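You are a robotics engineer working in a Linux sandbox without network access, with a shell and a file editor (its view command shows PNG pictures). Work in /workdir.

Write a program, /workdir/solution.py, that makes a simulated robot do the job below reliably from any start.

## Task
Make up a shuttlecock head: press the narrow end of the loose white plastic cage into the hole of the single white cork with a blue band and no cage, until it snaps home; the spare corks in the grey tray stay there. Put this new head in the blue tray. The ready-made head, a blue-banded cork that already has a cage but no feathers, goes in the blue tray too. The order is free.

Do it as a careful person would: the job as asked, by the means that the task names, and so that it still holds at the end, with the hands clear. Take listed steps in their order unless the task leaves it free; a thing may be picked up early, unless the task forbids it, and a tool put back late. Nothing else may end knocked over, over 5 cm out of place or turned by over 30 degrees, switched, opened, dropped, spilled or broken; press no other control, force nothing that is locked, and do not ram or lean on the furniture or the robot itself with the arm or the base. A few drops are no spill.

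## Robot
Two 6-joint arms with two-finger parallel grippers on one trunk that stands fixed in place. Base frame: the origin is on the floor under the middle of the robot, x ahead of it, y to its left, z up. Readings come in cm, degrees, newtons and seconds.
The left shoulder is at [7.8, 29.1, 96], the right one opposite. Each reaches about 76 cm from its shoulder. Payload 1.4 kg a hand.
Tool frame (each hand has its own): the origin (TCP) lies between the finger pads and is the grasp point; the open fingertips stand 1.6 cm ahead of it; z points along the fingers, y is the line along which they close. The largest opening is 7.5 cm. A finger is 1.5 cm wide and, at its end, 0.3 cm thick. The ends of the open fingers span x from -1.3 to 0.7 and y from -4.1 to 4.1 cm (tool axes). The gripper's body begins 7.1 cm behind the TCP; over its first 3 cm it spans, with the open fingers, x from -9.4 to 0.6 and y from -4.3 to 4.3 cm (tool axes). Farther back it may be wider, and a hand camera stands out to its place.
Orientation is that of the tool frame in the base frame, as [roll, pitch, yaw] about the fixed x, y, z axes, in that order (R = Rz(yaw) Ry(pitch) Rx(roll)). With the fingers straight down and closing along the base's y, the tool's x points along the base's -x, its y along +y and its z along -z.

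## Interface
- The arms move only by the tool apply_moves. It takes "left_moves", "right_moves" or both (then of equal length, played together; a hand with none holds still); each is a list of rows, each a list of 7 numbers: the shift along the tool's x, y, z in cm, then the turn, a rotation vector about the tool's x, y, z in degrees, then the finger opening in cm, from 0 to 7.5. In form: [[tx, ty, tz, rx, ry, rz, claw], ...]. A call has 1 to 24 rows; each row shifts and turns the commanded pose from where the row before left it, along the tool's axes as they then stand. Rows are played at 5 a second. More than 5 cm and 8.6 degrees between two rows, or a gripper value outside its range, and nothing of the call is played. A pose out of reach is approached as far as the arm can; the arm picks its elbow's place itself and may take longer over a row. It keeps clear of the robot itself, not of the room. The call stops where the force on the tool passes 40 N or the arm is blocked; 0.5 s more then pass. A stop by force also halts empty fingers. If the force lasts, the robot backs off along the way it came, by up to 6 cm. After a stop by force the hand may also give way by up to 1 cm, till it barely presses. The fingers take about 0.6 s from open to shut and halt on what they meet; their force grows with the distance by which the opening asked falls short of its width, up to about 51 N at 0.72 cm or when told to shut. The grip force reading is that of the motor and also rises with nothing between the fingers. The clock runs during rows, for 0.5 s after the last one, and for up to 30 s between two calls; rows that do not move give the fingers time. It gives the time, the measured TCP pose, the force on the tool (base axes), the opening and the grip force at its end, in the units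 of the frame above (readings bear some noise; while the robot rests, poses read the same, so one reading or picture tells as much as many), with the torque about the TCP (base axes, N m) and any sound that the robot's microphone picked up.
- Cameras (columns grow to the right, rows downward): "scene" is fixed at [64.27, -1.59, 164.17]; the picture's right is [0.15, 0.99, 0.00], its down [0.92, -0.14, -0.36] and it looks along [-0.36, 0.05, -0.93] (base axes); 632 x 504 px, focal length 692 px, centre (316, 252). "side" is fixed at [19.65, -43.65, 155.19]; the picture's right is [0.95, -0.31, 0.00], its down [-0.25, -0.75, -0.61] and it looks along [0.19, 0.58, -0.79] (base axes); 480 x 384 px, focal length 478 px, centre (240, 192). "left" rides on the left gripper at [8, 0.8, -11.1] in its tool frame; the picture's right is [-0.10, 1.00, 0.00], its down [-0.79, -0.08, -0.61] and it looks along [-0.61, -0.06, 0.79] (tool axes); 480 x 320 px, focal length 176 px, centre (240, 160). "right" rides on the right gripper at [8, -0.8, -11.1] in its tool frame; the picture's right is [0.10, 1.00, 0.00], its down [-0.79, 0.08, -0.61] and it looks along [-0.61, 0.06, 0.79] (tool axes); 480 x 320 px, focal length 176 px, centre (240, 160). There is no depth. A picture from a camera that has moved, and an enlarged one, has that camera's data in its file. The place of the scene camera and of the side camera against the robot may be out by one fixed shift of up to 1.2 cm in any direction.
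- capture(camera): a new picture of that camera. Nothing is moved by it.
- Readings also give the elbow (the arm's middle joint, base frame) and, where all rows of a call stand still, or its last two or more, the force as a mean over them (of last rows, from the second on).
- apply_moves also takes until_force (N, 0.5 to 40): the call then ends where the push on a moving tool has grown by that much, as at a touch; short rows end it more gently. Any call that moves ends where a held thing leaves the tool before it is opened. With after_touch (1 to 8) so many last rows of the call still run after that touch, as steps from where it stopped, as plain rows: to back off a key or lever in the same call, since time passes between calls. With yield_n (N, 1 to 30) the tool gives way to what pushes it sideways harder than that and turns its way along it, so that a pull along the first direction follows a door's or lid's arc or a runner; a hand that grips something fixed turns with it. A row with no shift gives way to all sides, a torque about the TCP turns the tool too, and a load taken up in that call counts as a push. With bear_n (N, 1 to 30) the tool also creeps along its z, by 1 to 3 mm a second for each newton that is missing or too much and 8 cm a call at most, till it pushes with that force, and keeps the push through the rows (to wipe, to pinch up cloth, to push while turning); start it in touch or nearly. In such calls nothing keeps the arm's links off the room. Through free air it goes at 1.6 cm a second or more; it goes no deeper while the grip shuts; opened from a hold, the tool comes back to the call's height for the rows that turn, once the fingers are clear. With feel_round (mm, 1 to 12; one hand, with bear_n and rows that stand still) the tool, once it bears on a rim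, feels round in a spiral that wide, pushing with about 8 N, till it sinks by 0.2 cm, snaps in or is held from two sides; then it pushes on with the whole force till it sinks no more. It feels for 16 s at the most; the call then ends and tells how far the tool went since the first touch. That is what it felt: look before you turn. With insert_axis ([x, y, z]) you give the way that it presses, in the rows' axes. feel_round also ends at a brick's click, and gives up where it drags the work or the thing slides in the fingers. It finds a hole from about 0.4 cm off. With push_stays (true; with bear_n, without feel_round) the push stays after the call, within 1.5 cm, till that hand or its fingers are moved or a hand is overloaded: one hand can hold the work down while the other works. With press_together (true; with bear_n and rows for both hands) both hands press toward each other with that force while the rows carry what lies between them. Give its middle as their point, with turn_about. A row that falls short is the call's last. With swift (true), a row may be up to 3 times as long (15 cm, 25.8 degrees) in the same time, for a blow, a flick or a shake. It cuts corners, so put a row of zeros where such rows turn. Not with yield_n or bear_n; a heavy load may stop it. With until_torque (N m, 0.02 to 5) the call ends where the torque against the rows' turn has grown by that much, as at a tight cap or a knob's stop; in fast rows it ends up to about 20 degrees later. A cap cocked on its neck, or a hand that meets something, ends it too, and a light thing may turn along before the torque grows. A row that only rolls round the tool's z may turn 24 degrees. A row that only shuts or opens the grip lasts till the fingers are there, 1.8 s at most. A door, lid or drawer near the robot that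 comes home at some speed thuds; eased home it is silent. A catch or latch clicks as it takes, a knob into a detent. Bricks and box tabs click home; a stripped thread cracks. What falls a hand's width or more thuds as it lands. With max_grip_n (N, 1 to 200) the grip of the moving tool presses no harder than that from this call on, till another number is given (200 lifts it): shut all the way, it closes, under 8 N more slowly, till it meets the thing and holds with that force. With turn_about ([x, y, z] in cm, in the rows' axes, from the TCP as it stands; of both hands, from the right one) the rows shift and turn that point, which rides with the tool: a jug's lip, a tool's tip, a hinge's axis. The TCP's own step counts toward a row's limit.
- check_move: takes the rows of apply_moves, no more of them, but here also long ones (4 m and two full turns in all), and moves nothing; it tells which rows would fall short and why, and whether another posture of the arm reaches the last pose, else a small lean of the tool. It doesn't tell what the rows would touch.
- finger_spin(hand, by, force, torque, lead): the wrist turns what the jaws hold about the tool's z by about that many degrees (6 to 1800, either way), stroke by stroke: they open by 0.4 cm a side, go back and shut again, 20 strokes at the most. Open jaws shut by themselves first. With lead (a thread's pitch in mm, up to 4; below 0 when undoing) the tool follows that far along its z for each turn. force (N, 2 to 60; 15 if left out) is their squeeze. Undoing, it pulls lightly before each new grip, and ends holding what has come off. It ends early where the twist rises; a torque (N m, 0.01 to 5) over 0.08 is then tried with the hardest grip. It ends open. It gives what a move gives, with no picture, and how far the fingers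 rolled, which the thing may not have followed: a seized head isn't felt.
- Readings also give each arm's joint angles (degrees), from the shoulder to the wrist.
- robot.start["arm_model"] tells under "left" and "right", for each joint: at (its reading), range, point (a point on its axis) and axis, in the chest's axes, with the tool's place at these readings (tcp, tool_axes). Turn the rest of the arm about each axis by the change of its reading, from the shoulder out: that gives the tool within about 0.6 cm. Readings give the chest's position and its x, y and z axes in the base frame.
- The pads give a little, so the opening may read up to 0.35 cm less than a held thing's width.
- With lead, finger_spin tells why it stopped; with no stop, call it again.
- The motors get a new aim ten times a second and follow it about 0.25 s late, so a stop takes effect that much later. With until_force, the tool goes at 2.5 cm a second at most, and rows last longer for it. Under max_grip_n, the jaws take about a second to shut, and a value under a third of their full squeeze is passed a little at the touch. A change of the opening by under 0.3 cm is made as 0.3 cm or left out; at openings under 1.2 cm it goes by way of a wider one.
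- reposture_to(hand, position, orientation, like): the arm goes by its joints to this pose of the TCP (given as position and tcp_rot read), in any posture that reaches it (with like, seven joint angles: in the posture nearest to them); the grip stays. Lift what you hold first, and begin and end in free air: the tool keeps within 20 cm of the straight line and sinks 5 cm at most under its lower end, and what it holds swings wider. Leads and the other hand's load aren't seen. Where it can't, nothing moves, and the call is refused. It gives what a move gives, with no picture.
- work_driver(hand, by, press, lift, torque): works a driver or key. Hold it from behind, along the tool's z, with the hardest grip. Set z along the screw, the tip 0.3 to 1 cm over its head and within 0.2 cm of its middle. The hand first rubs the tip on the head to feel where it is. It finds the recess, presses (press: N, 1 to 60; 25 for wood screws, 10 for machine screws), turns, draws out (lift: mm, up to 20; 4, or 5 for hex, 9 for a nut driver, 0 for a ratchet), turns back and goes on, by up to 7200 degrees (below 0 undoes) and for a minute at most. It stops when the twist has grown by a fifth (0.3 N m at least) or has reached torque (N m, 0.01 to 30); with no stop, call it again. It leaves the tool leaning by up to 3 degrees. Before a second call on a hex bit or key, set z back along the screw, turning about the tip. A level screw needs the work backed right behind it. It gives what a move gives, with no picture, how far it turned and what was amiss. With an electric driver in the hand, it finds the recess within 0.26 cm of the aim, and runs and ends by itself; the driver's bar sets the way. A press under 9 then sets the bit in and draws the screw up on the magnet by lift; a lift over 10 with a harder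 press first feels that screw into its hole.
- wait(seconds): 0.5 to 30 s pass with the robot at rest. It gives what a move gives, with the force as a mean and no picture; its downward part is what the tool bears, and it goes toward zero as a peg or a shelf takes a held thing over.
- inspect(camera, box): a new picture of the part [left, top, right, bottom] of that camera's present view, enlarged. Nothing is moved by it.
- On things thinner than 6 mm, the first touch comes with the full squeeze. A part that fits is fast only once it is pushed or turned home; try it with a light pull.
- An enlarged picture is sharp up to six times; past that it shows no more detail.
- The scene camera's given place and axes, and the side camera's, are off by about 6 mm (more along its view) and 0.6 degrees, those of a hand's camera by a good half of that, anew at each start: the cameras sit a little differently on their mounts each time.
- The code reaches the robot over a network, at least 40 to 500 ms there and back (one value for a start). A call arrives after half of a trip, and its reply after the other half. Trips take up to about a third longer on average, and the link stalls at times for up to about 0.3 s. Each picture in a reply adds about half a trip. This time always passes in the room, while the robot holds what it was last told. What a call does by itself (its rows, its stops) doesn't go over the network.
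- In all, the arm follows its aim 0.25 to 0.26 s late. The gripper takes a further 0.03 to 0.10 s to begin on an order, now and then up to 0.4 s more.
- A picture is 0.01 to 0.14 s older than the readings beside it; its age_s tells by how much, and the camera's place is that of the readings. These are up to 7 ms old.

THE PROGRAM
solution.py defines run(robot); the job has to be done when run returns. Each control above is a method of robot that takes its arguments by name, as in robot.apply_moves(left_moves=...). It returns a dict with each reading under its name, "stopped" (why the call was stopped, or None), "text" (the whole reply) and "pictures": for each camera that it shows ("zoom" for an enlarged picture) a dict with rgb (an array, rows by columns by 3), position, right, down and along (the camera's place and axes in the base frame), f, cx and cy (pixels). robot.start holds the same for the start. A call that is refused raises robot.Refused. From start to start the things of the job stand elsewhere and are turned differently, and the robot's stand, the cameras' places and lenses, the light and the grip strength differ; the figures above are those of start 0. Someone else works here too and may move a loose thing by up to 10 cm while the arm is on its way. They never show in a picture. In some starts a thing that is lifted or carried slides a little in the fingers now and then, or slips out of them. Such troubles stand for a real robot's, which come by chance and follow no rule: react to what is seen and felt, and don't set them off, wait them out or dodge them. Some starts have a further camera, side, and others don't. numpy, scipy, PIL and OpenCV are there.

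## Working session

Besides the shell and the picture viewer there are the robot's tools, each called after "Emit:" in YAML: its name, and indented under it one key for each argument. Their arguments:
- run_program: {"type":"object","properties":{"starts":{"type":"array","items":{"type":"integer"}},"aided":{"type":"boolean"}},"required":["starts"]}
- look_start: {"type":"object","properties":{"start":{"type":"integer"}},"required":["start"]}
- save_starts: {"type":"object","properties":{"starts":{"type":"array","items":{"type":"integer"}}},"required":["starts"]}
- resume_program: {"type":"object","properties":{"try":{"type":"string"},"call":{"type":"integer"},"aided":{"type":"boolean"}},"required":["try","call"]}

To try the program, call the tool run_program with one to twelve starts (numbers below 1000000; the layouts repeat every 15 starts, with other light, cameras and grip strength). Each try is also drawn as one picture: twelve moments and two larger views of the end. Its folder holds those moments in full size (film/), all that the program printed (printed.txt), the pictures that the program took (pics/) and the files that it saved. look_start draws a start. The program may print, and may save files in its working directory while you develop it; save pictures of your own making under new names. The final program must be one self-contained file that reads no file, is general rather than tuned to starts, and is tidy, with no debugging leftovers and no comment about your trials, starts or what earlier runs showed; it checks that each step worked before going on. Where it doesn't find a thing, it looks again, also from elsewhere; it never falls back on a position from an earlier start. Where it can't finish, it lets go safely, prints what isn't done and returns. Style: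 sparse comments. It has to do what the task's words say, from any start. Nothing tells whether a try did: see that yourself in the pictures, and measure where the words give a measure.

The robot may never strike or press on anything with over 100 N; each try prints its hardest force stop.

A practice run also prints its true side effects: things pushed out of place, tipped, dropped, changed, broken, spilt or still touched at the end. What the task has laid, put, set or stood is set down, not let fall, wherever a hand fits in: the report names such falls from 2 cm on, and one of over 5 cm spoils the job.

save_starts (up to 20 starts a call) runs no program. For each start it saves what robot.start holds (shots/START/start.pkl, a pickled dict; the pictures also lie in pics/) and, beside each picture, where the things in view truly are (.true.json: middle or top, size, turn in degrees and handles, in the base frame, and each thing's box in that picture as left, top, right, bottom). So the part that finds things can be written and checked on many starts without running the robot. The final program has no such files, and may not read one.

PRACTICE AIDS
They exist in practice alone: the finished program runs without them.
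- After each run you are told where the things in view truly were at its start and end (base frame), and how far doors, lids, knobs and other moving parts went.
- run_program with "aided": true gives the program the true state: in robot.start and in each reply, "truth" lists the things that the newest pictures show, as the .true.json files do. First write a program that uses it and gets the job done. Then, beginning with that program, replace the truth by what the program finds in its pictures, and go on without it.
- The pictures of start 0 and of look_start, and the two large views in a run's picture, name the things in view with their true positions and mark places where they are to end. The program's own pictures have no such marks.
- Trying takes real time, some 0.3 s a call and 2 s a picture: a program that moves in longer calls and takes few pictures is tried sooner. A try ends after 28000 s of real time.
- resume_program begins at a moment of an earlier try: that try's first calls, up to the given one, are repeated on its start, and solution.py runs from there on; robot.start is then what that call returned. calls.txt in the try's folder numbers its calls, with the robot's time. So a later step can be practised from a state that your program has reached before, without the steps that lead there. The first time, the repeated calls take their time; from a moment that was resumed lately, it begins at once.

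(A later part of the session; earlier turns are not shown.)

```bash
cd /workdir && sed -n 480,960p solution.py
```

```text
        self.robot, self.name, self.arm = robot, name, arm
        self.first, self.offsets = robot.start["pictures"][name], []
        if arm:
            self.mount, self.mount_axes = arm.R.T @ (self.first["position"] - arm.p), camera_axes(self.first) @ arm.R

    def corrected(self, picture):
        if not self.arm:
            return picture
        self.arm.R = camera_axes(picture).T @ self.mount_axes
        self.arm.p = picture["position"] - self.arm.R @ self.mount
        offset = np.median(self.offsets, 0) if self.offsets else np.zeros(3)
        return {**picture, "position": picture["position"] + self.arm.R @ offset}

    def calibrate(self, picture):
        sights, misses = [], []
        for side in (-1, 1):
            tip = self.arm.p + self.arm.R @ [0.7, side * (self.arm.opening / 2 + 0.04), 1.6]
            view = View(picture, tip, 1.4, 70)
            labels = cv2.connectedComponents((view.light < 0.55).astype(np.uint8))[1]
            finger = labels == np.bincount(labels[-1][labels[-1] > 0], minlength=1).argmax()
            top = int(finger.any(1).argmax())
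            if finger.mean() > 0.4 or not 6 < top < 58 or finger[top:top + 10].sum(1).max() > 16:
                return
            edge = np.mean([np.nonzero(row)[0][0 if side > 0 else -1] for row in finger[top + 4:top + 10]])
            ray = unit(view.axes.T @ [edge - 34.5, top - 34.5, view.f])
            sights.append(np.eye(3) - np.outer(ray, ray))
            misses.append(sights[-1] @ (tip - picture["position"]))
        offset, residue = np.linalg.lstsq(np.vstack(sights), np.concatenate(misses), rcond=None)[:2]
        if residue.sum() < 0.12 ** 2 and norm(offset) < 1.6:
            self.offsets.append(self.arm.R.T @ offset)

    def whole(self):
        reply = self.robot.capture(camera=self.name)
        picture = reply["pictures"][self.name]
        if self.arm and self.arm.opening > 7.2:
            self.corrected(picture)
            self.calibrate(picture)
        return self.corrected(picture)

    def close_up(self, point, half):
        """An enlarged picture that shows half cm to each side of a point."""
        now = self.first
        if self.arm:
            axes = dict(zip(("right", "down", "along"), self.mount_axes @ self.arm.R.T))
            now = {**now, **axes, "position": self.arm.p + self.arm.R @ self.mount}
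        ray = point - now["position"]
        right = unit(np.cross(now["down"], ray))
        corners = np.array([ray + half * (a * right + b * unit(np.cross(ray, right))) for a in (-1, 1) for b in (-1, 1)])
        corners = corners @ camera_matrix(now).T
        pixels = corners[:, :2] / np.maximum(corners[:, 2:], 0.1)
        full = np.array(now["rgb"].shape[1::-1])
        size = full * np.clip((np.ptp(pixels, axis=0) / full).max(), 1 / 6, 1)
        if size[0] > 0.85 * full[0]:
            return self.whole()
        low = np.clip((pixels.min(0) + pixels.max(0) - size) / 2, 0, full - size)
        reply = self.robot.inspect(camera=self.name, box=[int(v) for v in (*low, *(low + size))])
        return self.corrected(reply["pictures"]["zoom"])


# ---------------------------------------------------------------- arms

@lru_cache(None)
def hand_points(opening):
    """Points on the fingers, the gripper's body and its camera, in the tool's frame."""
    points = [(x, y, z) for x in (-9.4, -4.5, 0.6) for y in (-5, 0, 5) for z in (-7.1, -10)]
    points += [(8 + x, y, -11.1 + z) for x in (-2, 2) for y in (-3, 3) for z in (-2, 1)]
    for back, side, t in product((0, 0.8, 1.6, 2.5, 3.5, 5, 7), (-1, 1), (0, 0.33, 0.67, 1)):
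        points += [(0.75 - t * (1.5 + back), side * (opening / 2 + thick), 1.6 - back) for thick in (0, 0.3 + 0.2 * back)]
    return np.array(points)


class Chain:
    """Kinematics of one arm in the base frame."""

    def __init__(self, start, side):
        m = start["arm_model"][side]
        chest, origin = np.array(start["chest axes"], float).T, np.array(start["chest position"], float)
        used = [i for i, (low, high) in enumerate(m["range"]) if high > low]
        self.q0 = np.array(m["at"], float)[used]
        self.low, self.high = np.array(m["range"], float)[used].T
        self.points = np.array(m["point"], float)[used] @ chest.T + origin
        self.axes = np.array([unit(chest @ np.array(m["axis"][i], float)) for i in used])
        self.p0 = chest @ np.array(m["tcp"], float) + origin
        self.R0 = Rotation.from_matrix(chest @ np.array(m["tool_axes"], float).T).as_matrix()
        self.shoulder = flat(self.points[0])

    def forward(self, q):
        """The tool's pose, and its rates per degree of each joint."""
        R, shift, points, axes = np.eye(3), np.zeros(3), [], []
        for axis, point, change in zip(self.axes, self.points, q - self.q0):
            points.append(R @ point + shift)
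            axes.append(R @ axis)
            R = R @ turn(axis * change)
            shift = points[-1] - R @ point
        p, axes = R @ self.p0 + shift, np.array(axes)
        return p, R @ self.R0, np.vstack([np.radians(np.cross(axes, p - np.array(points))).T, axes.T])

    def inverse(self, p, R):
        """Joint angles for a pose, and how far they stay from their ends (below 0: out of reach)."""
        q = np.array([-bearing(p - self.shoulder), 45, 95, 50, 90, 0.0])
        _, seed, rates = self.forward(q)
        q[5] = turn_of(swing(R[:, 2], seed[:, 2]) @ R @ seed.T) @ rates[3:, 5]
        for _ in range(14):
            p1, R1, rates = self.forward(q)
            miss = np.r_[p - p1, turn_of(R @ R1.T)]
            if np.abs(miss).max() < 0.005:
                return q, float(min((q - self.low).min(), (self.high - q).min(), q[2] - 18))
            step = np.linalg.solve(rates.T @ rates + 1e-5 * np.eye(6), rates.T @ miss)
            q += step * min(1, 25 / np.abs(step).max())
            q[2] = max(q[2], 3.0)
        return q, -99.0

    def margin(self, p, R):
        wrist = p + R @ [-4.4, 0, -16.6]
        return self.inverse(p, R)[1] if norm(flat(wrist) - self.shoulder) < 57 else -99.0

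    def nearest(self, p, R):
        """The point itself, or else the first one within reach on the way to the middle of the arm's range."""
        middle = self.shoulder + 32 * unit(flat(p) - self.shoulder) + UP * min(p[2], TABLE + 22)
        for point in np.linspace(p, middle, int(2 * norm(middle - p)) + 2):
            if self.margin(point, R) > 0.3:
                return point
        raise Setback("a pose is out of reach")


class Arm:
    """One arm, with its measured pose (p, R) and its commanded pose (aim, aim_R)."""

    def __init__(self, robot, side):
        self.robot, self.side, self.chain = robot, side, Chain(robot.start, side)
        self.held, self.level, self.heard_snap, self.aim_known = None, TABLE, False, False
        self.note(robot.start)
        self.aim, self.aim_R, self.claw = self.p, self.R, min(7.5, round(self.opening, 1))
        self.camera = Camera(robot, side, self)

    @property
    def load(self):
        """The held thing in the base frame."""
        return self.held and self.held.carried(self.p, self.R)

    def distance(self, point):
        return norm(flat(point) - self.chain.shoulder)

    def note(self, reply):
        self.p = np.array(reply[self.side + "_position"], float)
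        self.R = Rotation.from_euler("xyz", reply[self.side + "_tcp_rot"], degrees=True).as_matrix()
        self.opening, self.joints = reply[self.side + "_opening"], list(reply[self.side + "_joint angles"])
        self.heard_snap |= any(line.startswith("heard") and "snap" in line for line in reply["text"].splitlines())

    def play(self, poses, claw=None, hold=0, **options):
        """Runs through the poses, one a row."""
        self.claw = self.claw if claw is None else claw
        poses = [(self.aim, self.aim_R), *poses]
        poses += poses[-1:] * hold
        for i in range(0, len(poses) - 1, 24):
            part = poses[i:i + 25]
            rows = [[*map(float, R0.T @ (p - p0)), *map(float, turn_of(R0.T @ R)), self.claw]
                    for (p0, R0), (p, R) in zip(part, part[1:])]
            reply = self.robot.apply_moves(**{self.side + "_moves": rows}, **options)
            self.note(reply)
            self.aim, self.aim_R = part[-1]
            if reply["stopped"] or "out of reach" in reply["text"]:
                self.aim, self.aim_R, self.aim_known = self.p, self.R, False
                raise Setback(f"the {self.side} arm stopped: {reply['stopped'] or 'out of reach'}")

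    def restate_aim(self):
        """Commands the present aim outright, since rows only shift it and a stop leaves it uncertain."""
        angles = Rotation.from_matrix(self.aim_R).as_euler("xyz", degrees=True).tolist()
        reply = self.robot.reposture_to(hand=self.side, position=self.aim.tolist(), orientation=angles, like=self.joints)
        self.note(reply)
        self.aim_known = not reply["stopped"]

    def nudge(self, shift, twist=(0, 0, 0), step=1.5, **options):
        R = turn(twist) @ self.aim_R
        self.follow([(self.chain.nearest(self.aim + shift, R), R)], step, **options)

    def settle(self, p, R, near=0.12, tries=4):
        """Corrects the command until the measured pose is the wanted one."""
        for _ in range(tries):
            if norm(p - self.p) < near and norm(turn_of(R @ self.R.T)) < 1.0:
                break
            self.nudge(0.7 * (p - self.p), 0.7 * turn_of(R @ self.R.T))

    def travel(self, p, R, level, **options):
        """A long move by way of the joints, with the hand and its load kept above a level."""
        points = np.vstack([hand_points(self.claw)] + ([self.held.points()] if self.held else []))
        p, q = self.chain.nearest(p, R), self.chain.inverse(self.aim, self.aim_R)[0]
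        change = self.chain.inverse(p, R)[0] - q
        n = int(max(norm(p - self.aim) / 2.2, np.abs(change).max() / 5)) + 2
        poses = []
        for t in np.arange(1, n) / n:
            point, axes, _ = self.chain.forward(q + t * change)
            lowest = min(level - (points @ axes[2]).min(), self.aim[2] + 2.5 * t * n, p[2] + 2.5 * (1 - t) * n)
            point[2] = max(lowest, self.aim[2] + t * (p[2] - self.aim[2]))
            poses.append((self.chain.nearest(point, axes), axes))
        self.follow(poses + [(p, R)], **options)

    def follow(self, poses, step=3.0, **options):
        """Runs through the poses in straight lines, cut into rows."""
        rows, (p0, R0) = [], (self.aim, self.aim_R)
        for p, R in poses:
            twist = turn_of(R @ R0.T)
            n = int(max(norm(p - p0) / step, norm(twist) / min(4 * step, 8))) + 1
            rows += [(p0 + (p - p0) * t, turn(twist * t) @ R0) for t in np.arange(1, n + 1) / n]
            p0, R0 = p, R
        self.play(rows, **options)

    def creep(self, tip, shift):
        """Shifts a point of the tool with the elbow still, so that it does not skid outward when it meets something."""
        q = self.chain.inverse(self.aim, self.aim_R)[0]
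        _, R, rates = self.chain.forward(q)
        rates = rates[:3] + np.radians(np.cross(rates[3:].T, R @ tip).T)
        q[[0, 1, 3]] += np.linalg.solve(rates[:, [0, 1, 3]], shift)
        self.follow([self.chain.forward(q)[:2]], step=0.4)

    def feel_down(self, tip, way, most, step=0.25):
        """Lowers a point of the tool along a line until it is held up; tells whether it was."""
        start, lags = self.p + self.R @ tip, []
        for _ in range(int(2 * most / step)):
            gone = self.p + self.R @ tip - start
            lags.append((self.aim - self.p) @ way)
            if lags[-1] > min(max(0.5, min(lags)) + 0.6, max(0.5, np.median(lags[:3])) + 0.5):
                return True
            if gone @ way > most:
                break
            self.creep(tip, way * step - 0.5 * (gone - way * (gone @ way)))
        return False

    def grip(self, force):
        self.play([], claw=0.0, hold=7, max_grip_n=force)

    def give(self, tip, force):
        """How far the soft joints yield when a point of the tool pushes with this force."""
        _, R, rates = self.chain.forward(self.chain.inverse(self.p, self.R)[0])
        return (np.degrees(rates[:3]).T @ force + rates[3:].T @ np.cross(R @ tip, force)) / 100 / JOINT_STIFFNESS

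    def pushing(self, tip, way):
        """The force along a line that the joints' lag behind their command amounts to."""
        lag = self.chain.inverse(self.aim, self.aim_R)[0] - self.chain.inverse(self.p, self.R)[0]
        each = self.give(tip, way)[:3]
        return float(lag[:3] @ each / (each @ each))

    def push(self, tip, way, forces, step=2.5):
        """Pushes along a line with each of the forces in turn, and with none across it."""
        q, each = self.chain.inverse(self.p, self.R)[0], self.give(tip, way)
        self.follow([self.chain.forward(q + force * each)[:2] for force in forces], step)


# ---------------------------------------------------------------- planning

GRIP = {"cork": (-0.55, 2.65), "cage": (RING, 3.85), "head": (RING - 0.1, 3.85)}  # place on the axis, width
GRIP_UPSIDE_DOWN = {"cork": (-1.05, 2.6), "cage": (0.6, 2.65), "head": (-0.55, 2.65)}
SQUEEZE = {"cork": 15, "cage": 200, "head": 30}
SPARE = 1.8  # how much wider than a thing the fingers open to take it
LEEWAY = {"tray": 1.2, "table": 2.8}  # and to leave it
PAD = -0.2  # the middle of the pads on the tool's x


def first(items):
    return next(iter(items), None)


def posts_of(thing):
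    """Upright cylinders (x, y, radius, height) that enclose a thing."""
    if thing.kind == "tray":
        rim = [(a, b) for a in np.linspace(-1, 1, 9) for b in np.linspace(-1, 1, 7) if max(abs(a), abs(b)) == 1]
        return [(*(thing.p + thing.R[:, :2] @ (edge * (TRAY[:2] / 2 - 0.7)))[:2], 1.0, TRAY[2]) for edge in np.array(rim)]
    parts = {"cork": [(-1, 1.4)], "cage": [(0.5, 1.4), (2.6, 2.0)], "head": [(-1, 1.4), (0.8, 1.4), (2.6, 2.0)]}[thing.kind]
    return [(*thing.at(z)[:2], r, thing.points()[:, 2].max() - thing.bottom()) for z, r in parts]


def clearance(points, posts):
    """The least gap between points (heights from the table) and posts, over the last axis of points."""
    gap = np.full(points.shape[:-2], 9.0)
    for x, y, radius, height in posts:
        beside = np.hypot(points[..., 0] - x, points[..., 1] - y) - radius
        gap = np.minimum(gap, np.maximum(beside, points[..., 2] - height).min(-1))
    return gap


def carry_height(a, b, posts):
    """How high the bottom of a load has to be on the way from a to b."""
    way = np.linspace(a[:2], b[:2], 30)
    return 1.5 + max([0.3] + [h for x, y, r, h in posts if np.hypot(*(way - (x, y)).T).min() < r + 5 + 0.08 * norm(b - a)])


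@dataclass
class Grasp:
    R: np.ndarray
    height: float  # the place on the thing's axis
    width: float
    depth: float  # where that place lies on the tool's z

    def pose(self, thing):
        across = self.R[:, 1]
        R = swing(across, across - thing.axis * (across @ thing.axis)) @ self.R
        return thing.at(self.height) - R @ [PAD, 0, self.depth], R


def way_out(R):
    """The direction nearest to straight up in which open fingers leave a thing."""
    return unit(UP - R[:, 1] * R[2, 1])


def best_in_reach(arm, options, lift):
    """The cheapest of the options (cost, p, R, detail) that the arm reaches, also when lifted, without stretching."""
    def reached():
        for cost, p, R, detail in sorted(options, key=lambda option: option[0]):
            margin = arm.chain.margin(p, R)
            if margin > 6 and arm.chain.margin(p + lift * way_out(R), R) > 2:
                yield cost + max(0, 25 - margin) / 15, p, R, detail

    best = min(islice(reached(), 30), key=lambda option: option[0], default=None)
    return best and best[1:]


def grips(thing):
    """Where on its axis a thing may be taken, how wide it is there, and the cost of that."""
    usual = (*(GRIP if thing.tilt < 135 else GRIP_UPSIDE_DOWN)[thing.kind], 0.0)
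    return [usual, (*GRIP["cork"], 2.0)] if thing.kind == "head" and 45 < thing.tilt < 135 else [usual]


def best_grasp(arm, thing, posts, leans, cost):
    posts, options = [post for post in posts if norm(thing.p[:2] - post[:2]) < 16], []
    level = unit(np.cross(thing.axis, UP if thing.tilt % 179 > 20 else flat(thing.p) - arm.chain.shoulder))
    for (height, width, extra), spin, lean in product(grips(thing), range(0, 360, 15 if thing.upright else 5), leans):
        points, across = hand_points(width + SPARE), turn(thing.axis * spin) @ level
        if abs(across[2]) > 0.45:
            continue
        down = -unit(UP - across * across[2])
        R = turn(across * -lean) @ np.column_stack([np.cross(across, down), across, down])
        grasp = Grasp(R, height, width, 0.2)
        low = grasp.pose(thing)[0][2] + (points @ R[2]).min() - thing.bottom()
        grasp.depth += max(0, 0.45 - low) / -R[2, 2]
        if grasp.depth < 1.1:
            p = grasp.pose(thing)[0]
            hand = points @ R.T + p - UP * thing.bottom()
            gaps = [float(clearance(hand, [post])) for post in posts]
            crowding = 3 * (1.5 - min(gaps + [1.5])) + sum(gap < 0 for gap in gaps)
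            sideways = angle(flat(-R[:, 0]), flat(p) - arm.chain.shoulder)
            total = cost(R) + extra + 2 * grasp.depth + 4 * abs(across[2]) + sideways / 150 + crowding
            options.append((total, p, R, grasp))
    best = best_in_reach(arm, options, 3.0)
    return best and best[2]


def stances(held, standing):
    """Orientations of the hand in which to let go of its load."""
    if standing:
        R = swing(FINGERS_DOWN @ held.axis, UP) @ FINGERS_DOWN
        return [turn([0, 0, yaw]) @ R for yaw in range(0, 360, 15)]
    poses = [hand_pose(0, lean, bank) for lean in range(-30, 50, 10) for bank in (-20, -10, 0, 10, 20)]
    return [turn([0, 0, yaw]) @ R for R in poses for yaw in range(0, 360, 15)]


def best_placing(arm, spots, posts, standing=False, tray=None, facing=None):
    """The pose of the hand that rests its load on one of the spots (point, cost), and its gap to other things."""
    held, options = arm.held, []
    hand, load = hand_points(round(arm.opening + LEEWAY["tray" if tray else "table"], 1)), held.points()[::7]
    places, costs = np.array([spot for spot, _ in spots]), np.array([cost for _, cost in spots])
    for R in stances(held, standing):
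        origin = -flat(R @ held.middle) - UP * (held.points() @ R[2]).min()
        points = np.vstack([hand, load]) @ R.T + origin
        digs = max(0, 0.3 - points[:len(hand), 2].min())
        points = points[points[:, 2] < 6] + (places * (1, 1, 0))[:, None]
        gap = clearance(points, posts)
        if tray:
            inside = (TRAY[:2] / 2 - 0.5 - np.abs((points - flat(tray.p)) @ tray.R[:, :2])).min(-1)
            gap = np.minimum(gap, np.maximum(inside, points[..., 2] - TRAY[2]).min(-1))
        cost = costs + 3.5 * np.maximum(0, 1.1 - gap) + 0.7 * np.maximum(0, 2.2 - gap) + 4 * digs
        cost += angle(R[:, 2], -UP) / 60 + norm(turn_of(R @ arm.aim_R.T)) / 150
        if not standing:
            cost += abs(angle(R @ held.axis, UP) - 80) / 35
        if facing is not None:
            cost += max(0, angle(flat(R @ held.axis), facing) - 30) / 25
        if digs < (0.3 if standing else 1.0):
            options += [(cost[i], places[i] + origin + UP * digs, R, gap[i]) for i in np.nonzero(gap > -0.5)[0]]
    return best_in_reach(arm, options, 5.0 if tray else 2.5)


# ---------------------------------------------------------------- the job

SURE, LIKELY = 0.9, 0.83  # how well a thing has to match its picture
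FINE, WIDE = ((50, 0.3), (100, 0.0)), ((20, 1.2), (32, 0.6), (50, 0.3), (100, 0.0))
PRESS_LEAN = 14  # puts the wrist in line with the cage
PRESS_FORCES = (10, 14, 17, 20, 23, 26, 29, 32, 35, 38)


class Table:
    """What is known of the things on the table."""

    def __init__(self, arms, kinds=tuple(RESTING)):
        self.arms, self.kinds, self.things, self.doubtful, self.spots = arms, kinds, [], [], []
        self.tray, self.contents, self.room = None, np.zeros((0, 3)), np.zeros((Plan.n, Plan.n))

    def found(self, kind):
        return sorted((thing for thing in self.things if thing.kind == kind), key=lambda thing: -thing.match)

    def forget(self, thing):
        self.things = [other for other in self.things if other is not thing]
        self.spots = [spot for spot in self.spots if norm(flat(thing.middle - spot)) > HALF[thing.kind]]

    def in_range(self, point):
        return point[0] > 20 and min(arm.distance(point) for arm in self.arms) < 69

    def in_tray(self, point):
        return bool(self.tray) and (np.abs((point - self.tray.p) @ self.tray.R[:, :2]) < TRAY[:2] / 2 + 0.5).all()

    def posts(self, without=None):
        known = self.things + ([self.tray] if self.tray else [])
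        strange = [spot for spot in self.spots
                   if all(norm(flat(thing.middle - spot)) > HALF[thing.kind] for thing in known)]
        posts = [post for thing in known if thing is not without for post in posts_of(thing)]
        return np.reshape(posts + [(x, y, 1.6, 2.6) for x, y, _ in strange], (-1, 4))

    def free_spots(self, cost, room):
        """The best places on the open table, with their cost; that grows where they have less than this room."""
        posts, spots = self.posts(), []
        for v, u in zip(*np.nonzero(self.room[::6, ::6] > 2.5)):
            spot = np.r_[Plan.corner + 6 * Plan.cell * np.array([u, v]), TABLE]
            gap = min([self.room[6 * v, 6 * u]] + [norm(spot[:2] - post[:2]) - post[2] for post in posts])
            if gap > 2.5 and self.in_range(spot):
                spots.append((spot, cost(spot) + max(0, room - gap)))
        return sorted(spots, key=lambda pair: pair[1])[:25]

    def scan(self, camera):
        """Adds what one camera shows."""
        picture = camera.whole()
        plan = Plan(picture, TABLE + 1.5)
        if not self.tray:
            trays = [fit(picture, tray, ((40, 2), (70, 1))) for tray in find_trays(picture) if self.in_range(tray.p)]
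            best = max(trays, key=lambda tray: tray.match, default=None)
            if best and best.match > LIKELY:
                self.tray = levelled(onto_table(picture, best), TABLE)
                self.contents = tray_contents(picture, self.tray)
        loads = [arm.load for arm in self.arms if arm.held]
        spots = [spot for spot in plan.spots() if self.in_range(spot) and not self.in_tray(spot)
                 and all(norm(flat(load.middle - spot)) > 5 for load in loads)][:24]
        if not camera.arm:
            self.spots = self.spots or spots
            self.room = np.maximum(self.room, plan.room())
        for spot in spots:
            if any(norm(flat(thing.middle - spot)) < (6 if camera.arm else 3.3) for thing in self.things):
                continue
            guess = search(picture, resting_poses(self.kinds, spot), 2.0)
            if fit(picture, guess, ((40, 0.5),)).match > 0.55:
                self.consider(identify(camera.close_up(guess.middle, 6.5), self.kinds, guess.middle))

    def scan_beside(self, camera):
        """Looks for parts that lie so near a known one that they do not stand out."""
        for other in list(self.things):
            kinds = [kind for kind in self.kinds if not self.found(kind)]
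            if kinds:
                self.consider(identify(camera.close_up(other.middle, 9.5), kinds, other.middle, 5.0, other))

    def consider(self, thing):
        if thing.match > LIKELY and thing.unrest < 15 and self.is_new(thing):
            (self.things if thing.match > SURE else self.doubtful).append(thing)

    def is_new(self, thing):
        known = self.things + [arm.load for arm in self.arms if arm.held]
        return not self.in_tray(thing.middle) and all(norm(thing.middle - other.middle) > 2.4 for other in known)

    def admit_doubtful(self):
        for thing in sorted(self.doubtful, key=lambda thing: -thing.match):
            if self.is_new(thing):
                self.things.append(thing)


class Job:
    def __init__(self, robot):
        self.arms = [Arm(robot, side) for side in ("left", "right")]
        self.fixed = [Camera(robot, name) for name in sorted(robot.start["pictures"]) if name not in ("left", "right")]
        self.table, self.vertical, self.troubles = Table(self.arms), UP, (Setback, robot.Refused, ValueError)
        self.regrasps, self.begun, self.pressed_fully, self.head_area = 0, False, False, None
        self.bumps = []  # posts where the fingers have met something

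    @property
    def snapped(self):
        return any(arm.heard_snap for arm in self.arms)
```

```bash
cd /workdir && sed -n 960,1444p solution.py
```

```text
    @property
    def pressed_home(self):
        return self.snapped or self.pressed_fully

    def nearest_arms(self, *things):
        middle = np.mean([thing.p for thing in things], 0)
        return sorted(self.arms, key=lambda arm: arm.distance(middle))

    def heads_in_tray(self):
        """Told by the white area in the tray; that of the first head is the measure for the second."""
        area = len(self.table.contents) * Plan.cell ** 2
        if area < 5:
            return 0
        self.head_area = self.head_area or min(area, 17)
        return 2 if area > 1.35 * self.head_area else 1

    # -- looking

    def park(self, arm):
        """Takes a hand out of the cameras' view; a loaded one stays low."""
        outward = np.sign(arm.chain.shoulder[1])
        goal = arm.chain.shoulder + 27 * heading(25 * outward) + UP * (TABLE + 22)
        if arm.held:
            aside = arm.chain.shoulder + 36 * heading(-8 * outward)
            self.carry(arm, *self.placing(arm, False, lambda spot: 0.3 * norm(flat(spot) - aside)), 3.5)
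        elif norm(goal - arm.aim) > 1:
            if arm.aim[2] < TABLE + 10:
                arm.nudge(way_out(arm.R) * (TABLE + 10 - arm.aim[2]), step=2.0)
            arm.travel(goal, hand_pose(-40 * outward), TABLE + 8, claw=7.5)
        if not arm.aim_known:
            arm.restate_aim()

    def accounted_for(self):
        kinds = [thing.kind for thing in self.table.things + [arm.held for arm in self.arms if arm.held]]
        pairs = not self.snapped and "cork" in kinds and "cage" in kinds
        return bool(self.table.tray) and kinds.count("head") + self.heads_in_tray() + pairs >= 2

    def survey(self):
        """Looks over the table, from more and more places until everything is accounted for."""
        for arm in self.arms:
            self.park(arm)
        self.table = Table(self.arms, ["head"]) if self.snapped else Table(self.arms)
        free = [arm for arm in self.arms if not arm.held]
        for scan, camera in product((self.table.scan, self.table.scan_beside), self.fixed + [arm.camera for arm in free]):
            scan(camera)
            if self.accounted_for():
                return
        for arm in free if len(free) == 2 else []:
            outward = np.sign(arm.chain.shoulder[1])
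            for yaw, reach, lean in ((-55, 36, 0), (-25, 46, 15), (10, 38, 0)):
                goal = arm.chain.shoulder + reach * heading(yaw * outward) + UP * (TABLE + 15)
                arm.travel(goal, hand_pose(yaw * outward, lean), TABLE + 10)
                self.table.scan(arm.camera)
                if self.accounted_for():
                    return
            self.park(arm)
        self.table.admit_doubtful()

    def closer_look(self, arm, thing):
        """Finds a thing again with the hand's camera."""
        expected = thing.moved(UP * (arm.level - thing.bottom()))
        seen = follow_up(arm.camera.close_up(thing.middle, 8.5), expected, 4.5, arm.load)
        seen = follow_up(arm.camera.close_up(seen.middle, HALF[seen.kind] + 1.2), seen, 1.0, arm.load)
        if seen.match < LIKELY or angle(seen.axis, thing.axis) > 18 or abs(seen.bottom() - TABLE) > 3.5:
            raise Setback(f"the {thing.kind} is not where it was")
        return seen

    def track(self, arm, thing):
        seen = follow_up(arm.camera.close_up(thing.middle, HALF[thing.kind] + 2.0), thing, 2.0)
        if seen.match < 0.72 or norm(seen.middle - thing.middle) > 2.5 or angle(seen.axis, thing.axis) > 15:
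            raise Setback(f"the {thing.kind} has moved")
        return seen

    def check_held(self, arm):
        """Measures how the load sits in the hand."""
        if arm.opening < 1.0:
            raise Setback(f"the {arm.held.kind} has slipped out")
        picture = arm.camera.close_up(arm.load.middle, HALF[arm.held.kind] + 1.6)
        tries = [fit(picture, arm.load, FINE)]
        for shift, pivot in product(((0, 0, 0), (0, 0, 1.2), (1.2, 0, 0), (-1.2, 0, 0)), (0, 30, -30)):
            if tries[-1].match > 0.86:
                break
            tries.append(fit(picture, arm.held.moved(shift, (0, pivot, 0)).carried(arm.p, arm.R), WIDE))
        seen = max(tries, key=lambda thing: thing.match).seen_from(arm.p, arm.R)
        if seen.match > 0.6 and norm(seen.middle - arm.held.middle) < 3 and abs(seen.middle[1]) < 1.2:
            arm.held = seen
            return True
        return False

    # -- handling

    def pick(self, arm, thing, leans, cost=lambda R: 0):
        """Takes a thing up, unless this arm has no grasp for it; tells whether it did."""
        posts, seen, shift = np.vstack([self.table.posts(thing), *self.bumps]), thing, np.zeros(3)
        for _ in range(3):
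            grasp = best_grasp(arm, seen, posts + np.r_[shift, 0], leans, cost)
            if not grasp:
                return False
            self.park(self.arms[arm is self.arms[0]])
            p, R = grasp.pose(seen)
            arm.travel(p + 7.5 * way_out(R), R, TABLE + 8, claw=7.5)
            arm.camera.whole()
            seen = self.closer_look(arm, seen)
            shift = flat(seen.middle - thing.middle)
            if norm(shift) > 6:
                raise Setback(f"the {thing.kind} has moved")
            p, R = grasp.pose(seen)
            if arm.chain.margin(p, R) > 3:
                break
        else:
            return False
        arm.nudge(p + 3.5 * way_out(R) - arm.p, turn_of(R @ arm.R.T), claw=grasp.width + SPARE)
        for back in (1.2, 0.0):
            seen = self.track(arm, seen)
            p, R = grasp.pose(seen)
            arm.settle(p + (back + 1.8) * way_out(R), R, near=0.5, tries=2 if back else 0)
            arm.nudge(p + back * way_out(R) - arm.p, turn_of(R @ arm.R.T), step=0.7)
            if (arm.p - arm.aim) @ way_out(R) > 1.4:
                tips = [arm.p - shift + arm.R @ [0, side * arm.opening / 2, 1.6] for side in (-1, 1)]
                self.bumps += [(x, y, 0.5, TRAY[2]) for x, y, _ in tips]
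                raise Setback(f"the fingers met something on their way to the {thing.kind}")
        arm.settle(p, R, near=0.2, tries=3)
        arm.grip(SQUEEZE[thing.kind])
        if not -0.7 < arm.opening - grasp.width < 0.35:
            raise Setback(f"the fingers missed the {thing.kind}")
        arm.held, arm.level = seen.seen_from(arm.p, arm.R), seen.bottom()
        self.vertical = seen.axis if seen.upright else UP
        self.table.forget(thing)
        arm.nudge(2.6 * UP)
        self.check_held(arm)
        return True

    def carry(self, arm, p, R, above):
        """Brings the load to a height above the pose in which it would rest."""
        level = arm.level + carry_height(arm.p, p, self.table.posts()) + 0.6
        rise = level - arm.held.carried(arm.aim, arm.aim_R).bottom()
        if rise > 0.2:
            arm.nudge(UP * rise)
        arm.travel(p + UP * max(above, level - arm.held.carried(p, R).bottom()), R, level)

    def lower(self, arm, p, R):
        """Lowers the load to a pose, and on until something bears it."""
        arm.settle(p + UP * max(1.5, arm.p[2] - p[2]), R, near=0.4, tries=2)
        arm.nudge(p + 1.5 * UP - arm.p, turn_of(R @ arm.R.T), step=0.8)
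        touched = arm.feel_down(arm.held.middle, -UP, arm.p[2] - p[2] + 1.8)
        if not touched:
            raise Setback(f"nothing bears the {arm.held.kind}")

    def release(self, arm, where):
        width, arm.held = arm.opening, None
        for more in (0.5, LEEWAY[where]):
            arm.play([], claw=round(min(7.5, width + more), 2), hold=2)
        arm.nudge(6 * way_out(arm.R), step=1.0)

    def ease_off(self, arm):
        """Takes the push off a load that has come to rest."""
        arm.creep(arm.held.middle, 0.6 * UP)

    def poise(self, arm):
        """Rights a standing load that the touch may have turned, and holds it a hair above the table."""
        table = arm.load.bottom() + 0.1
        arm.nudge(arm.p + 1.5 * UP - arm.aim, step=0.7)
        self.check_held(arm)
        R = swing(arm.load.axis, self.vertical) @ arm.R
        arm.settle(arm.p + UP * (table + 1.0 - arm.held.carried(arm.p, R).bottom()), R, near=0.3)
        for _ in range(12):
            height = arm.load.bottom() - table
            if height < 0.25:
                break
            arm.creep(arm.held.middle, -UP * min(0.25, height - 0.05))

    def placing(self, arm, standing, cost):
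        """A pose that rests the load on the open table, standing if that is wanted and the hand can do it."""
        room = 6.5 if standing else 10.0  # what is laid down may roll
        spots = [(flat(spot) + UP * arm.level, c) for spot, c in self.table.free_spots(cost, room)]
        posts, plan = self.table.posts(), None
        if spots and standing:
            inward = flat(arm.chain.shoulder - spots[0][0])  # a part that lies this way round can be stood up next time
            plan = best_placing(arm, spots, posts, standing) or best_placing(arm, spots, posts, facing=inward)
        elif spots:
            plan = best_placing(arm, spots, posts)
        if not plan:
            raise Setback("there is no free place on the table")
        return plan[:2]

    def stand_on_table(self, arm, standing, cost):
        for _ in range(3):
            p, R = self.placing(arm, standing, cost)
            before = arm.held
            self.carry(arm, p, R, 2.0)
            self.check_held(arm)
            if angle(before.axis, arm.held.axis) < 8:
                break
        if arm.held.carried(p, R).upright:
            R = swing(R @ arm.held.axis, self.vertical) @ R
        self.lower(arm, p + UP * (arm.level - arm.held.carried(p, R).bottom()), R)

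    def set_down(self, arm, home):
        """Puts the load where the home arm can work on it: a head lying, a part standing."""
        def cost(spot):
            reach = home.distance(spot)
            awkward = max(0, reach - 45) if arm.held.kind == "head" else max(0, reach - 40, 34 - reach)
            return 0.6 * awkward + 0.08 * norm(spot - arm.p)

        self.stand_on_table(arm, arm.held.kind != "head", cost)
        if arm.held.kind != "head" and arm.load.tilt < 35:
            self.poise(arm)
        else:
            self.ease_off(arm)
        self.release(arm, "table")

    # -- the tray

    def tray_placing(self, arm, tray):
        contents = self.table.contents[::max(1, len(self.table.contents) // 30)]
        posts = [(*(tray.p + tray.R @ cell)[:2], 0.6, 3.0) for cell in contents]
        away = np.sign((tray.p - arm.chain.shoulder) @ tray.R[:, 0])
        spots = [(tray.p + tray.R @ [u, v, 0.3], 0.0 if posts else 0.7 * max(0, 2.4 - abs(u)) - 0.05 * u * away)
                 for u in np.arange(-4, 4.1, 0.8) for v in np.arange(-2, 2.1, 1.0)]
        return best_placing(arm, spots, posts, tray=tray)

    def look_at_tray(self, arm, tray):
        """Finds the tray with the hand's camera, if need be from farther on, where the fingers hide less of it."""
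        for onward in (0, 5):
            if onward:
                arm.nudge(UP - onward * unit(flat(arm.R[:, 0])))
            seen = fit(arm.camera.whole(), tray, ((30, 3), (60, 1.5)), arm.load)
            if seen.match > SURE or onward and seen.match > LIKELY:
                return seen
        raise Setback("the tray is not where it was")

    def deliver(self, arm):
        """Lays the held head in the tray, or on the table for the arm that is nearer to it."""
        nearer = self.nearest_arms(self.table.tray)[0]
        tray = self.table.tray.moved(UP * (arm.level - TABLE))
        plan = self.tray_placing(arm, tray)
        if not plan or plan[2] < 0.55 and nearer is not arm:
            return self.set_down(arm, nearer)
        p, R, _ = plan
        self.carry(arm, p, R, TRAY[2] + 1.0)
        for _ in range(3):
            seen = self.look_at_tray(arm, tray)
            shift, tray = levelled(seen, seen.p[2]).p - tray.p, levelled(seen, seen.p[2])
            p = p + shift
            if arm.chain.margin(p, R) < 3:
                plan = self.tray_placing(arm, tray)
                if not plan:
                    return self.set_down(arm, nearer)
                p, R, _ = plan
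            elif norm(shift) < 1.0 and norm(flat(p - arm.p)) < 2.5:
                break
            arm.travel(p + UP * (TRAY[2] + 1.0), R, tray.p[2] + TRAY[2] + 1.3)
        self.lower(arm, p, R)
        self.ease_off(arm)
        self.release(arm, "tray")

    def fetch(self, head):
        nearest = self.nearest_arms(head)[0]
        for arm in self.nearest_arms(self.table.tray):
            for steepest in (15, 40) if arm is nearest else (15,):
                if self.pick(arm, head, range(-steepest, steepest + 1, 5), lambda R: angle(R[:, 2], -UP) / 20):
                    return
        raise Setback("the head is out of reach")

    # -- the new head

    def press_pose(self, arm, cork):
        """A clear pose of the hand over the cork, near enough for the arm to be steady."""
        for aside in (0, -20, 20, -40, 40) if cork.upright and 27 < arm.distance(cork.p) < 44.5 else ():
            R = hand_pose(bearing(cork.p - arm.chain.shoulder) + aside, PRESS_LEAN)
            p = flat(cork.p) + UP * (TABLE + CORK + RING) - R @ [PAD, 0, 0.2]
            hand = hand_points(4.0) @ R.T + p - UP * TABLE
            if arm.chain.margin(p, R) > 10 and clearance(hand, self.table.posts(cork)) > 0.5:
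                return R
        return None

    def well_held(self, arm):
        x, _, z = arm.held.at(RING)
        lean = np.degrees(np.arctan2(-arm.held.axis[0], -arm.held.axis[2]))
        errors = np.abs([x - PAD, z, arm.held.axis[1], lean - 12]) / (0.55, 0.7, 0.08, 10)
        return errors.max() < 1 + 0.3 * self.regrasps

    def line_up(self, arm, cork):
        """Brings the peg to just above the hole, watching both in the same picture; gives the cork's pose."""
        up = cork.axis
        for step in range(16):
            picture = arm.camera.close_up((arm.load.at(1.0) + cork.p) / 2, 3.6 + norm(arm.load.p - cork.p) / 3)
            cage = fit(picture, arm.load, FINE)
            if cage.match < 0.7 or angle(cage.axis, arm.load.axis) > 4:
                raise Setback("the cage has moved in the hand")
            arm.held = cage.seen_from(arm.p, arm.R)
            cork = fit(picture, cork, FINE, cage)
            if cork.match < 0.7 or angle(cork.axis, up) > 8:
                raise Setback("the cork has moved")
            tip = cage.at(-PEG)
            gap = (tip - cork.p) @ up
            if gap > 1.2:
                up = unit(up + cork.axis)
            aside, twist = cork.p + up * gap - tip, turn_of(swing(cage.axis, up))
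            if gap < 0.6 and norm(aside) < 0.07 + 0.005 * step:
                return Thing("cork", cork.p, swing(cork.axis, up) @ cork.R)
            drop = np.clip(gap - 0.48, -0.5, 0.5 if gap > 1.3 else 0.25)
            if gap > 1.2 or norm(twist) > 3:
                arm.nudge(aside - up * drop - np.cross(np.radians(twist), tip - arm.p), twist)
            else:
                arm.creep(arm.held.at(-PEG), 0.8 * aside - up * drop)
        raise Setback("the peg does not come over the hole")

    def seat(self, arm, cork):
        """Feels the peg into the hole under a light load; tells whether it went in."""
        tip, way, sight = arm.held.at(-PEG), -cork.axis, cork.p - arm.p - arm.R @ arm.camera.mount
        inward, depth, rests = unit(arm.chain.shoulder - flat(arm.p)), -1.0, []
        for _ in range(24):
            gone, before = arm.load.at(-PEG) - cork.p, depth
            depth, force = gone @ way, arm.pushing(tip, way)
            if force > 3.0 and abs(depth - before) < 0.07:
                rests.append(depth)
            # Where the peg first rests, it shows how far along the line of sight the cork's top really is.
            top = max(rests[0], -0.35) if rests and rests[0] < 0.17 else -0.07
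            aside = gone - way * (depth - top) - sight * top / (sight @ way)
            sunk = depth > top + 0.32 or len(rests) > 5 and min(rests) > 0.17
            if self.snapped or sunk and force > 3.0 and norm(aside) < 0.35:
                return True
            if norm(aside) > 0.9 or depth > 1.0:
                break
            probe = 0.15 * turn(UP * 130 * (len(rests) // 4 - 1)) @ inward * (len(rests) > 3)
            shift = 0.8 * (probe - aside) + way * (0.2 if force < 3.3 else -0.1 if force > 4.5 else 0)
            arm.creep(tip, shift + 0.07 * inward * (2 < force < 3.3))
        return False

    def in_line(self, arm):
        """Whether the cork sits square under the held cage, and that stands upright."""
        picture = arm.camera.close_up(arm.load.at(0.3), 4.0)
        cage = fit(picture, arm.load.taken_for("cage"), FINE)
        cork = fit(picture, cage.taken_for("cork").moved(-0.12 * cage.axis), FINE, cage)
        if cage.match > 0.7:
            arm.held = cage.seen_from(arm.p, arm.R).taken_for(arm.held.kind)
        square = angle(cork.axis, cage.axis) < 6 and norm(cork.p - cage.p) < 0.45
        return min(cage.match, cork.match) > 0.6 and square and angle(cage.axis, self.vertical) < 9

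    def press(self, arm):
        """Short pushes along the cage, each harder than the last, until it snaps."""
        self.pressed_fully = False
        for force in PRESS_FORCES:
            if self.snapped or not self.in_line(arm):
                break
            arm.push(arm.held.at(-CORK), -arm.load.axis, (force, force, 4))
        else:
            self.pressed_fully = True

    def lift_off(self, arm):
        """Raises the cage, and sees whether the cork comes along."""
        arm.follow([(arm.p, arm.R)], step=0.7)
        arm.nudge(arm.p + 2.6 * self.vertical - arm.aim, step=0.6)
        head = fit(arm.camera.close_up(arm.load.at(0.5), 5.0), arm.load.taken_for("head"), FINE)
        joined = head.match > 0.45 and norm(head.p - arm.load.p) < 0.8
        arm.held = arm.held.taken_for("head" if joined or self.snapped else "cage")
        return arm.held.kind == "head"

    def assemble(self, arm, cork, R):
        """Presses the held cage into the cork."""
        self.begun = True
        R = swing(R @ arm.held.axis, self.vertical) @ R
        beyond = flat(cork.p - 2.0 * R[:, 0])  # from there the cage does not hide the cork
        self.carry(arm, beyond + UP * (arm.level + CORK) - R @ arm.held.at(-PEG), R, 3.5)
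        self.check_held(arm)
        if not self.well_held(arm):
            raise Setback("the cage has slid in the fingers")
        seen = cork
        for _ in range(4):
            seen = self.closer_look(arm, seen)
            if not seen.upright or norm(flat(seen.p - cork.p)) > 5:
                raise Setback("the cork has moved")
            self.vertical = seen.axis
            R = swing(arm.load.axis, seen.axis) @ arm.R
            arm.nudge(seen.at(2.2) - R @ arm.held.at(-PEG) - arm.p, turn_of(R @ arm.R.T), step=0.8)
            if self.seat(arm, self.line_up(arm, seen)):
                self.press(arm)
            if self.lift_off(arm):
                return self.table.forget(cork)
        raise Setback("the cage does not go into the cork")

    def bring(self, thing, home):
        """Stands a part that lies or stands badly where the home arm can work on it."""
        def leaning(R):
            return max(angle(R[:, 2], -UP), angle(R[:, 2], -thing.axis) * (thing.tilt < 120)) / 10

        for arm in self.nearest_arms(thing):
            if self.pick(arm, thing, range(-40, 45, 5), leaning):
                return self.set_down(arm, home)
        raise Setback(f"the {thing.kind} is out of reach")

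    def make_head(self, cork, cage):
        home = self.nearest_arms(cork, cage)[0]
        if self.press_pose(home, cork) is None:
            self.bring(cork, home)
        elif not (cage.upright and self.pick(home, cage, [PRESS_LEAN])):
            self.bring(cage, home)

    # -- the whole

    def go_on_with(self, arm):
        """Takes a held thing to where it belongs."""
        cork = first(self.table.found("cork"))
        if arm.held.kind == "cage" and cork:
            R = self.press_pose(arm, cork)
            if R is not None and self.well_held(arm):
                self.assemble(arm, cork, R)
            else:
                self.regrasps += R is not None
        if arm.held.kind == "head" and self.begun and not self.pressed_home and self.heads_in_tray():
            self.stand_on_table(arm, True, lambda spot: 0.6 * abs(arm.distance(spot) - 37) + 0.08 * norm(spot - arm.p))
            self.press(arm)
            self.lift_off(arm)
            if not self.pressed_home:
                raise Setback("the cage does not snap home")
        if arm.held.kind == "head" and self.table.tray:
            self.deliver(arm)
        else:
            self.set_down(arm, self.nearest_arms(arm.load, *self.table.things)[0])

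    def step(self):
        """Looks, and does the next thing; tells whether the job is done."""
        self.survey()
        head, cork, cage = (first(self.table.found(kind)) for kind in ("head", "cork", "cage"))
        if not any(arm.held for arm in self.arms):
            if not self.table.tray:
                raise Setback("the blue tray was not found")
            if head:
                self.fetch(head)
            elif self.pressed_home and self.heads_in_tray() == 2:
                return True
            elif cork and cage and not self.snapped:
                self.make_head(cork, cage)
            else:
                raise Setback("a part was not found")
        for arm in self.arms:
            if arm.held:
                self.go_on_with(arm)
        return False

    def recover(self):
        """Eases off whatever a hand was doing."""
        for arm in self.arms:
            if arm.opening < 1.0:
                arm.held = None
            if not arm.held and arm.claw == 0:
                arm.play([], claw=round(min(7.5, max(arm.opening + SPARE, 4.0)), 2), hold=3)
            if arm.held:
                arm.follow([(arm.p, arm.R)])
                arm.nudge(UP * max(0, arm.level + 4 - arm.load.bottom()), step=0.7)
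                self.check_held(arm)

    def give_up(self):
        """Sets down what is still held, clears the hands and tells what is left undone."""
        with suppress(*self.troubles):
            self.recover()
        for arm in self.arms:
            with suppress(*self.troubles):
                if arm.held:
                    self.set_down(arm, arm)
            with suppress(*self.troubles):
                if arm.held:
                    self.release(arm, "table")
                self.park(arm)
        if not self.pressed_home:
            print("Not done: the cage is not pressed home into the cork.")
        print(f"Not done: {self.heads_in_tray()} of the 2 heads were last seen in the blue tray.")


def run(robot):
    job, upset = Job(robot), False
    for _ in range(25):
        try:
            if upset:
                job.recover()
            upset = False
            if job.step():
                print("Both heads lie in the blue tray.")
                return
        except job.troubles as trouble:
            print(f"Looking again, as {trouble}.")
            upset = True
    job.give_up()
```

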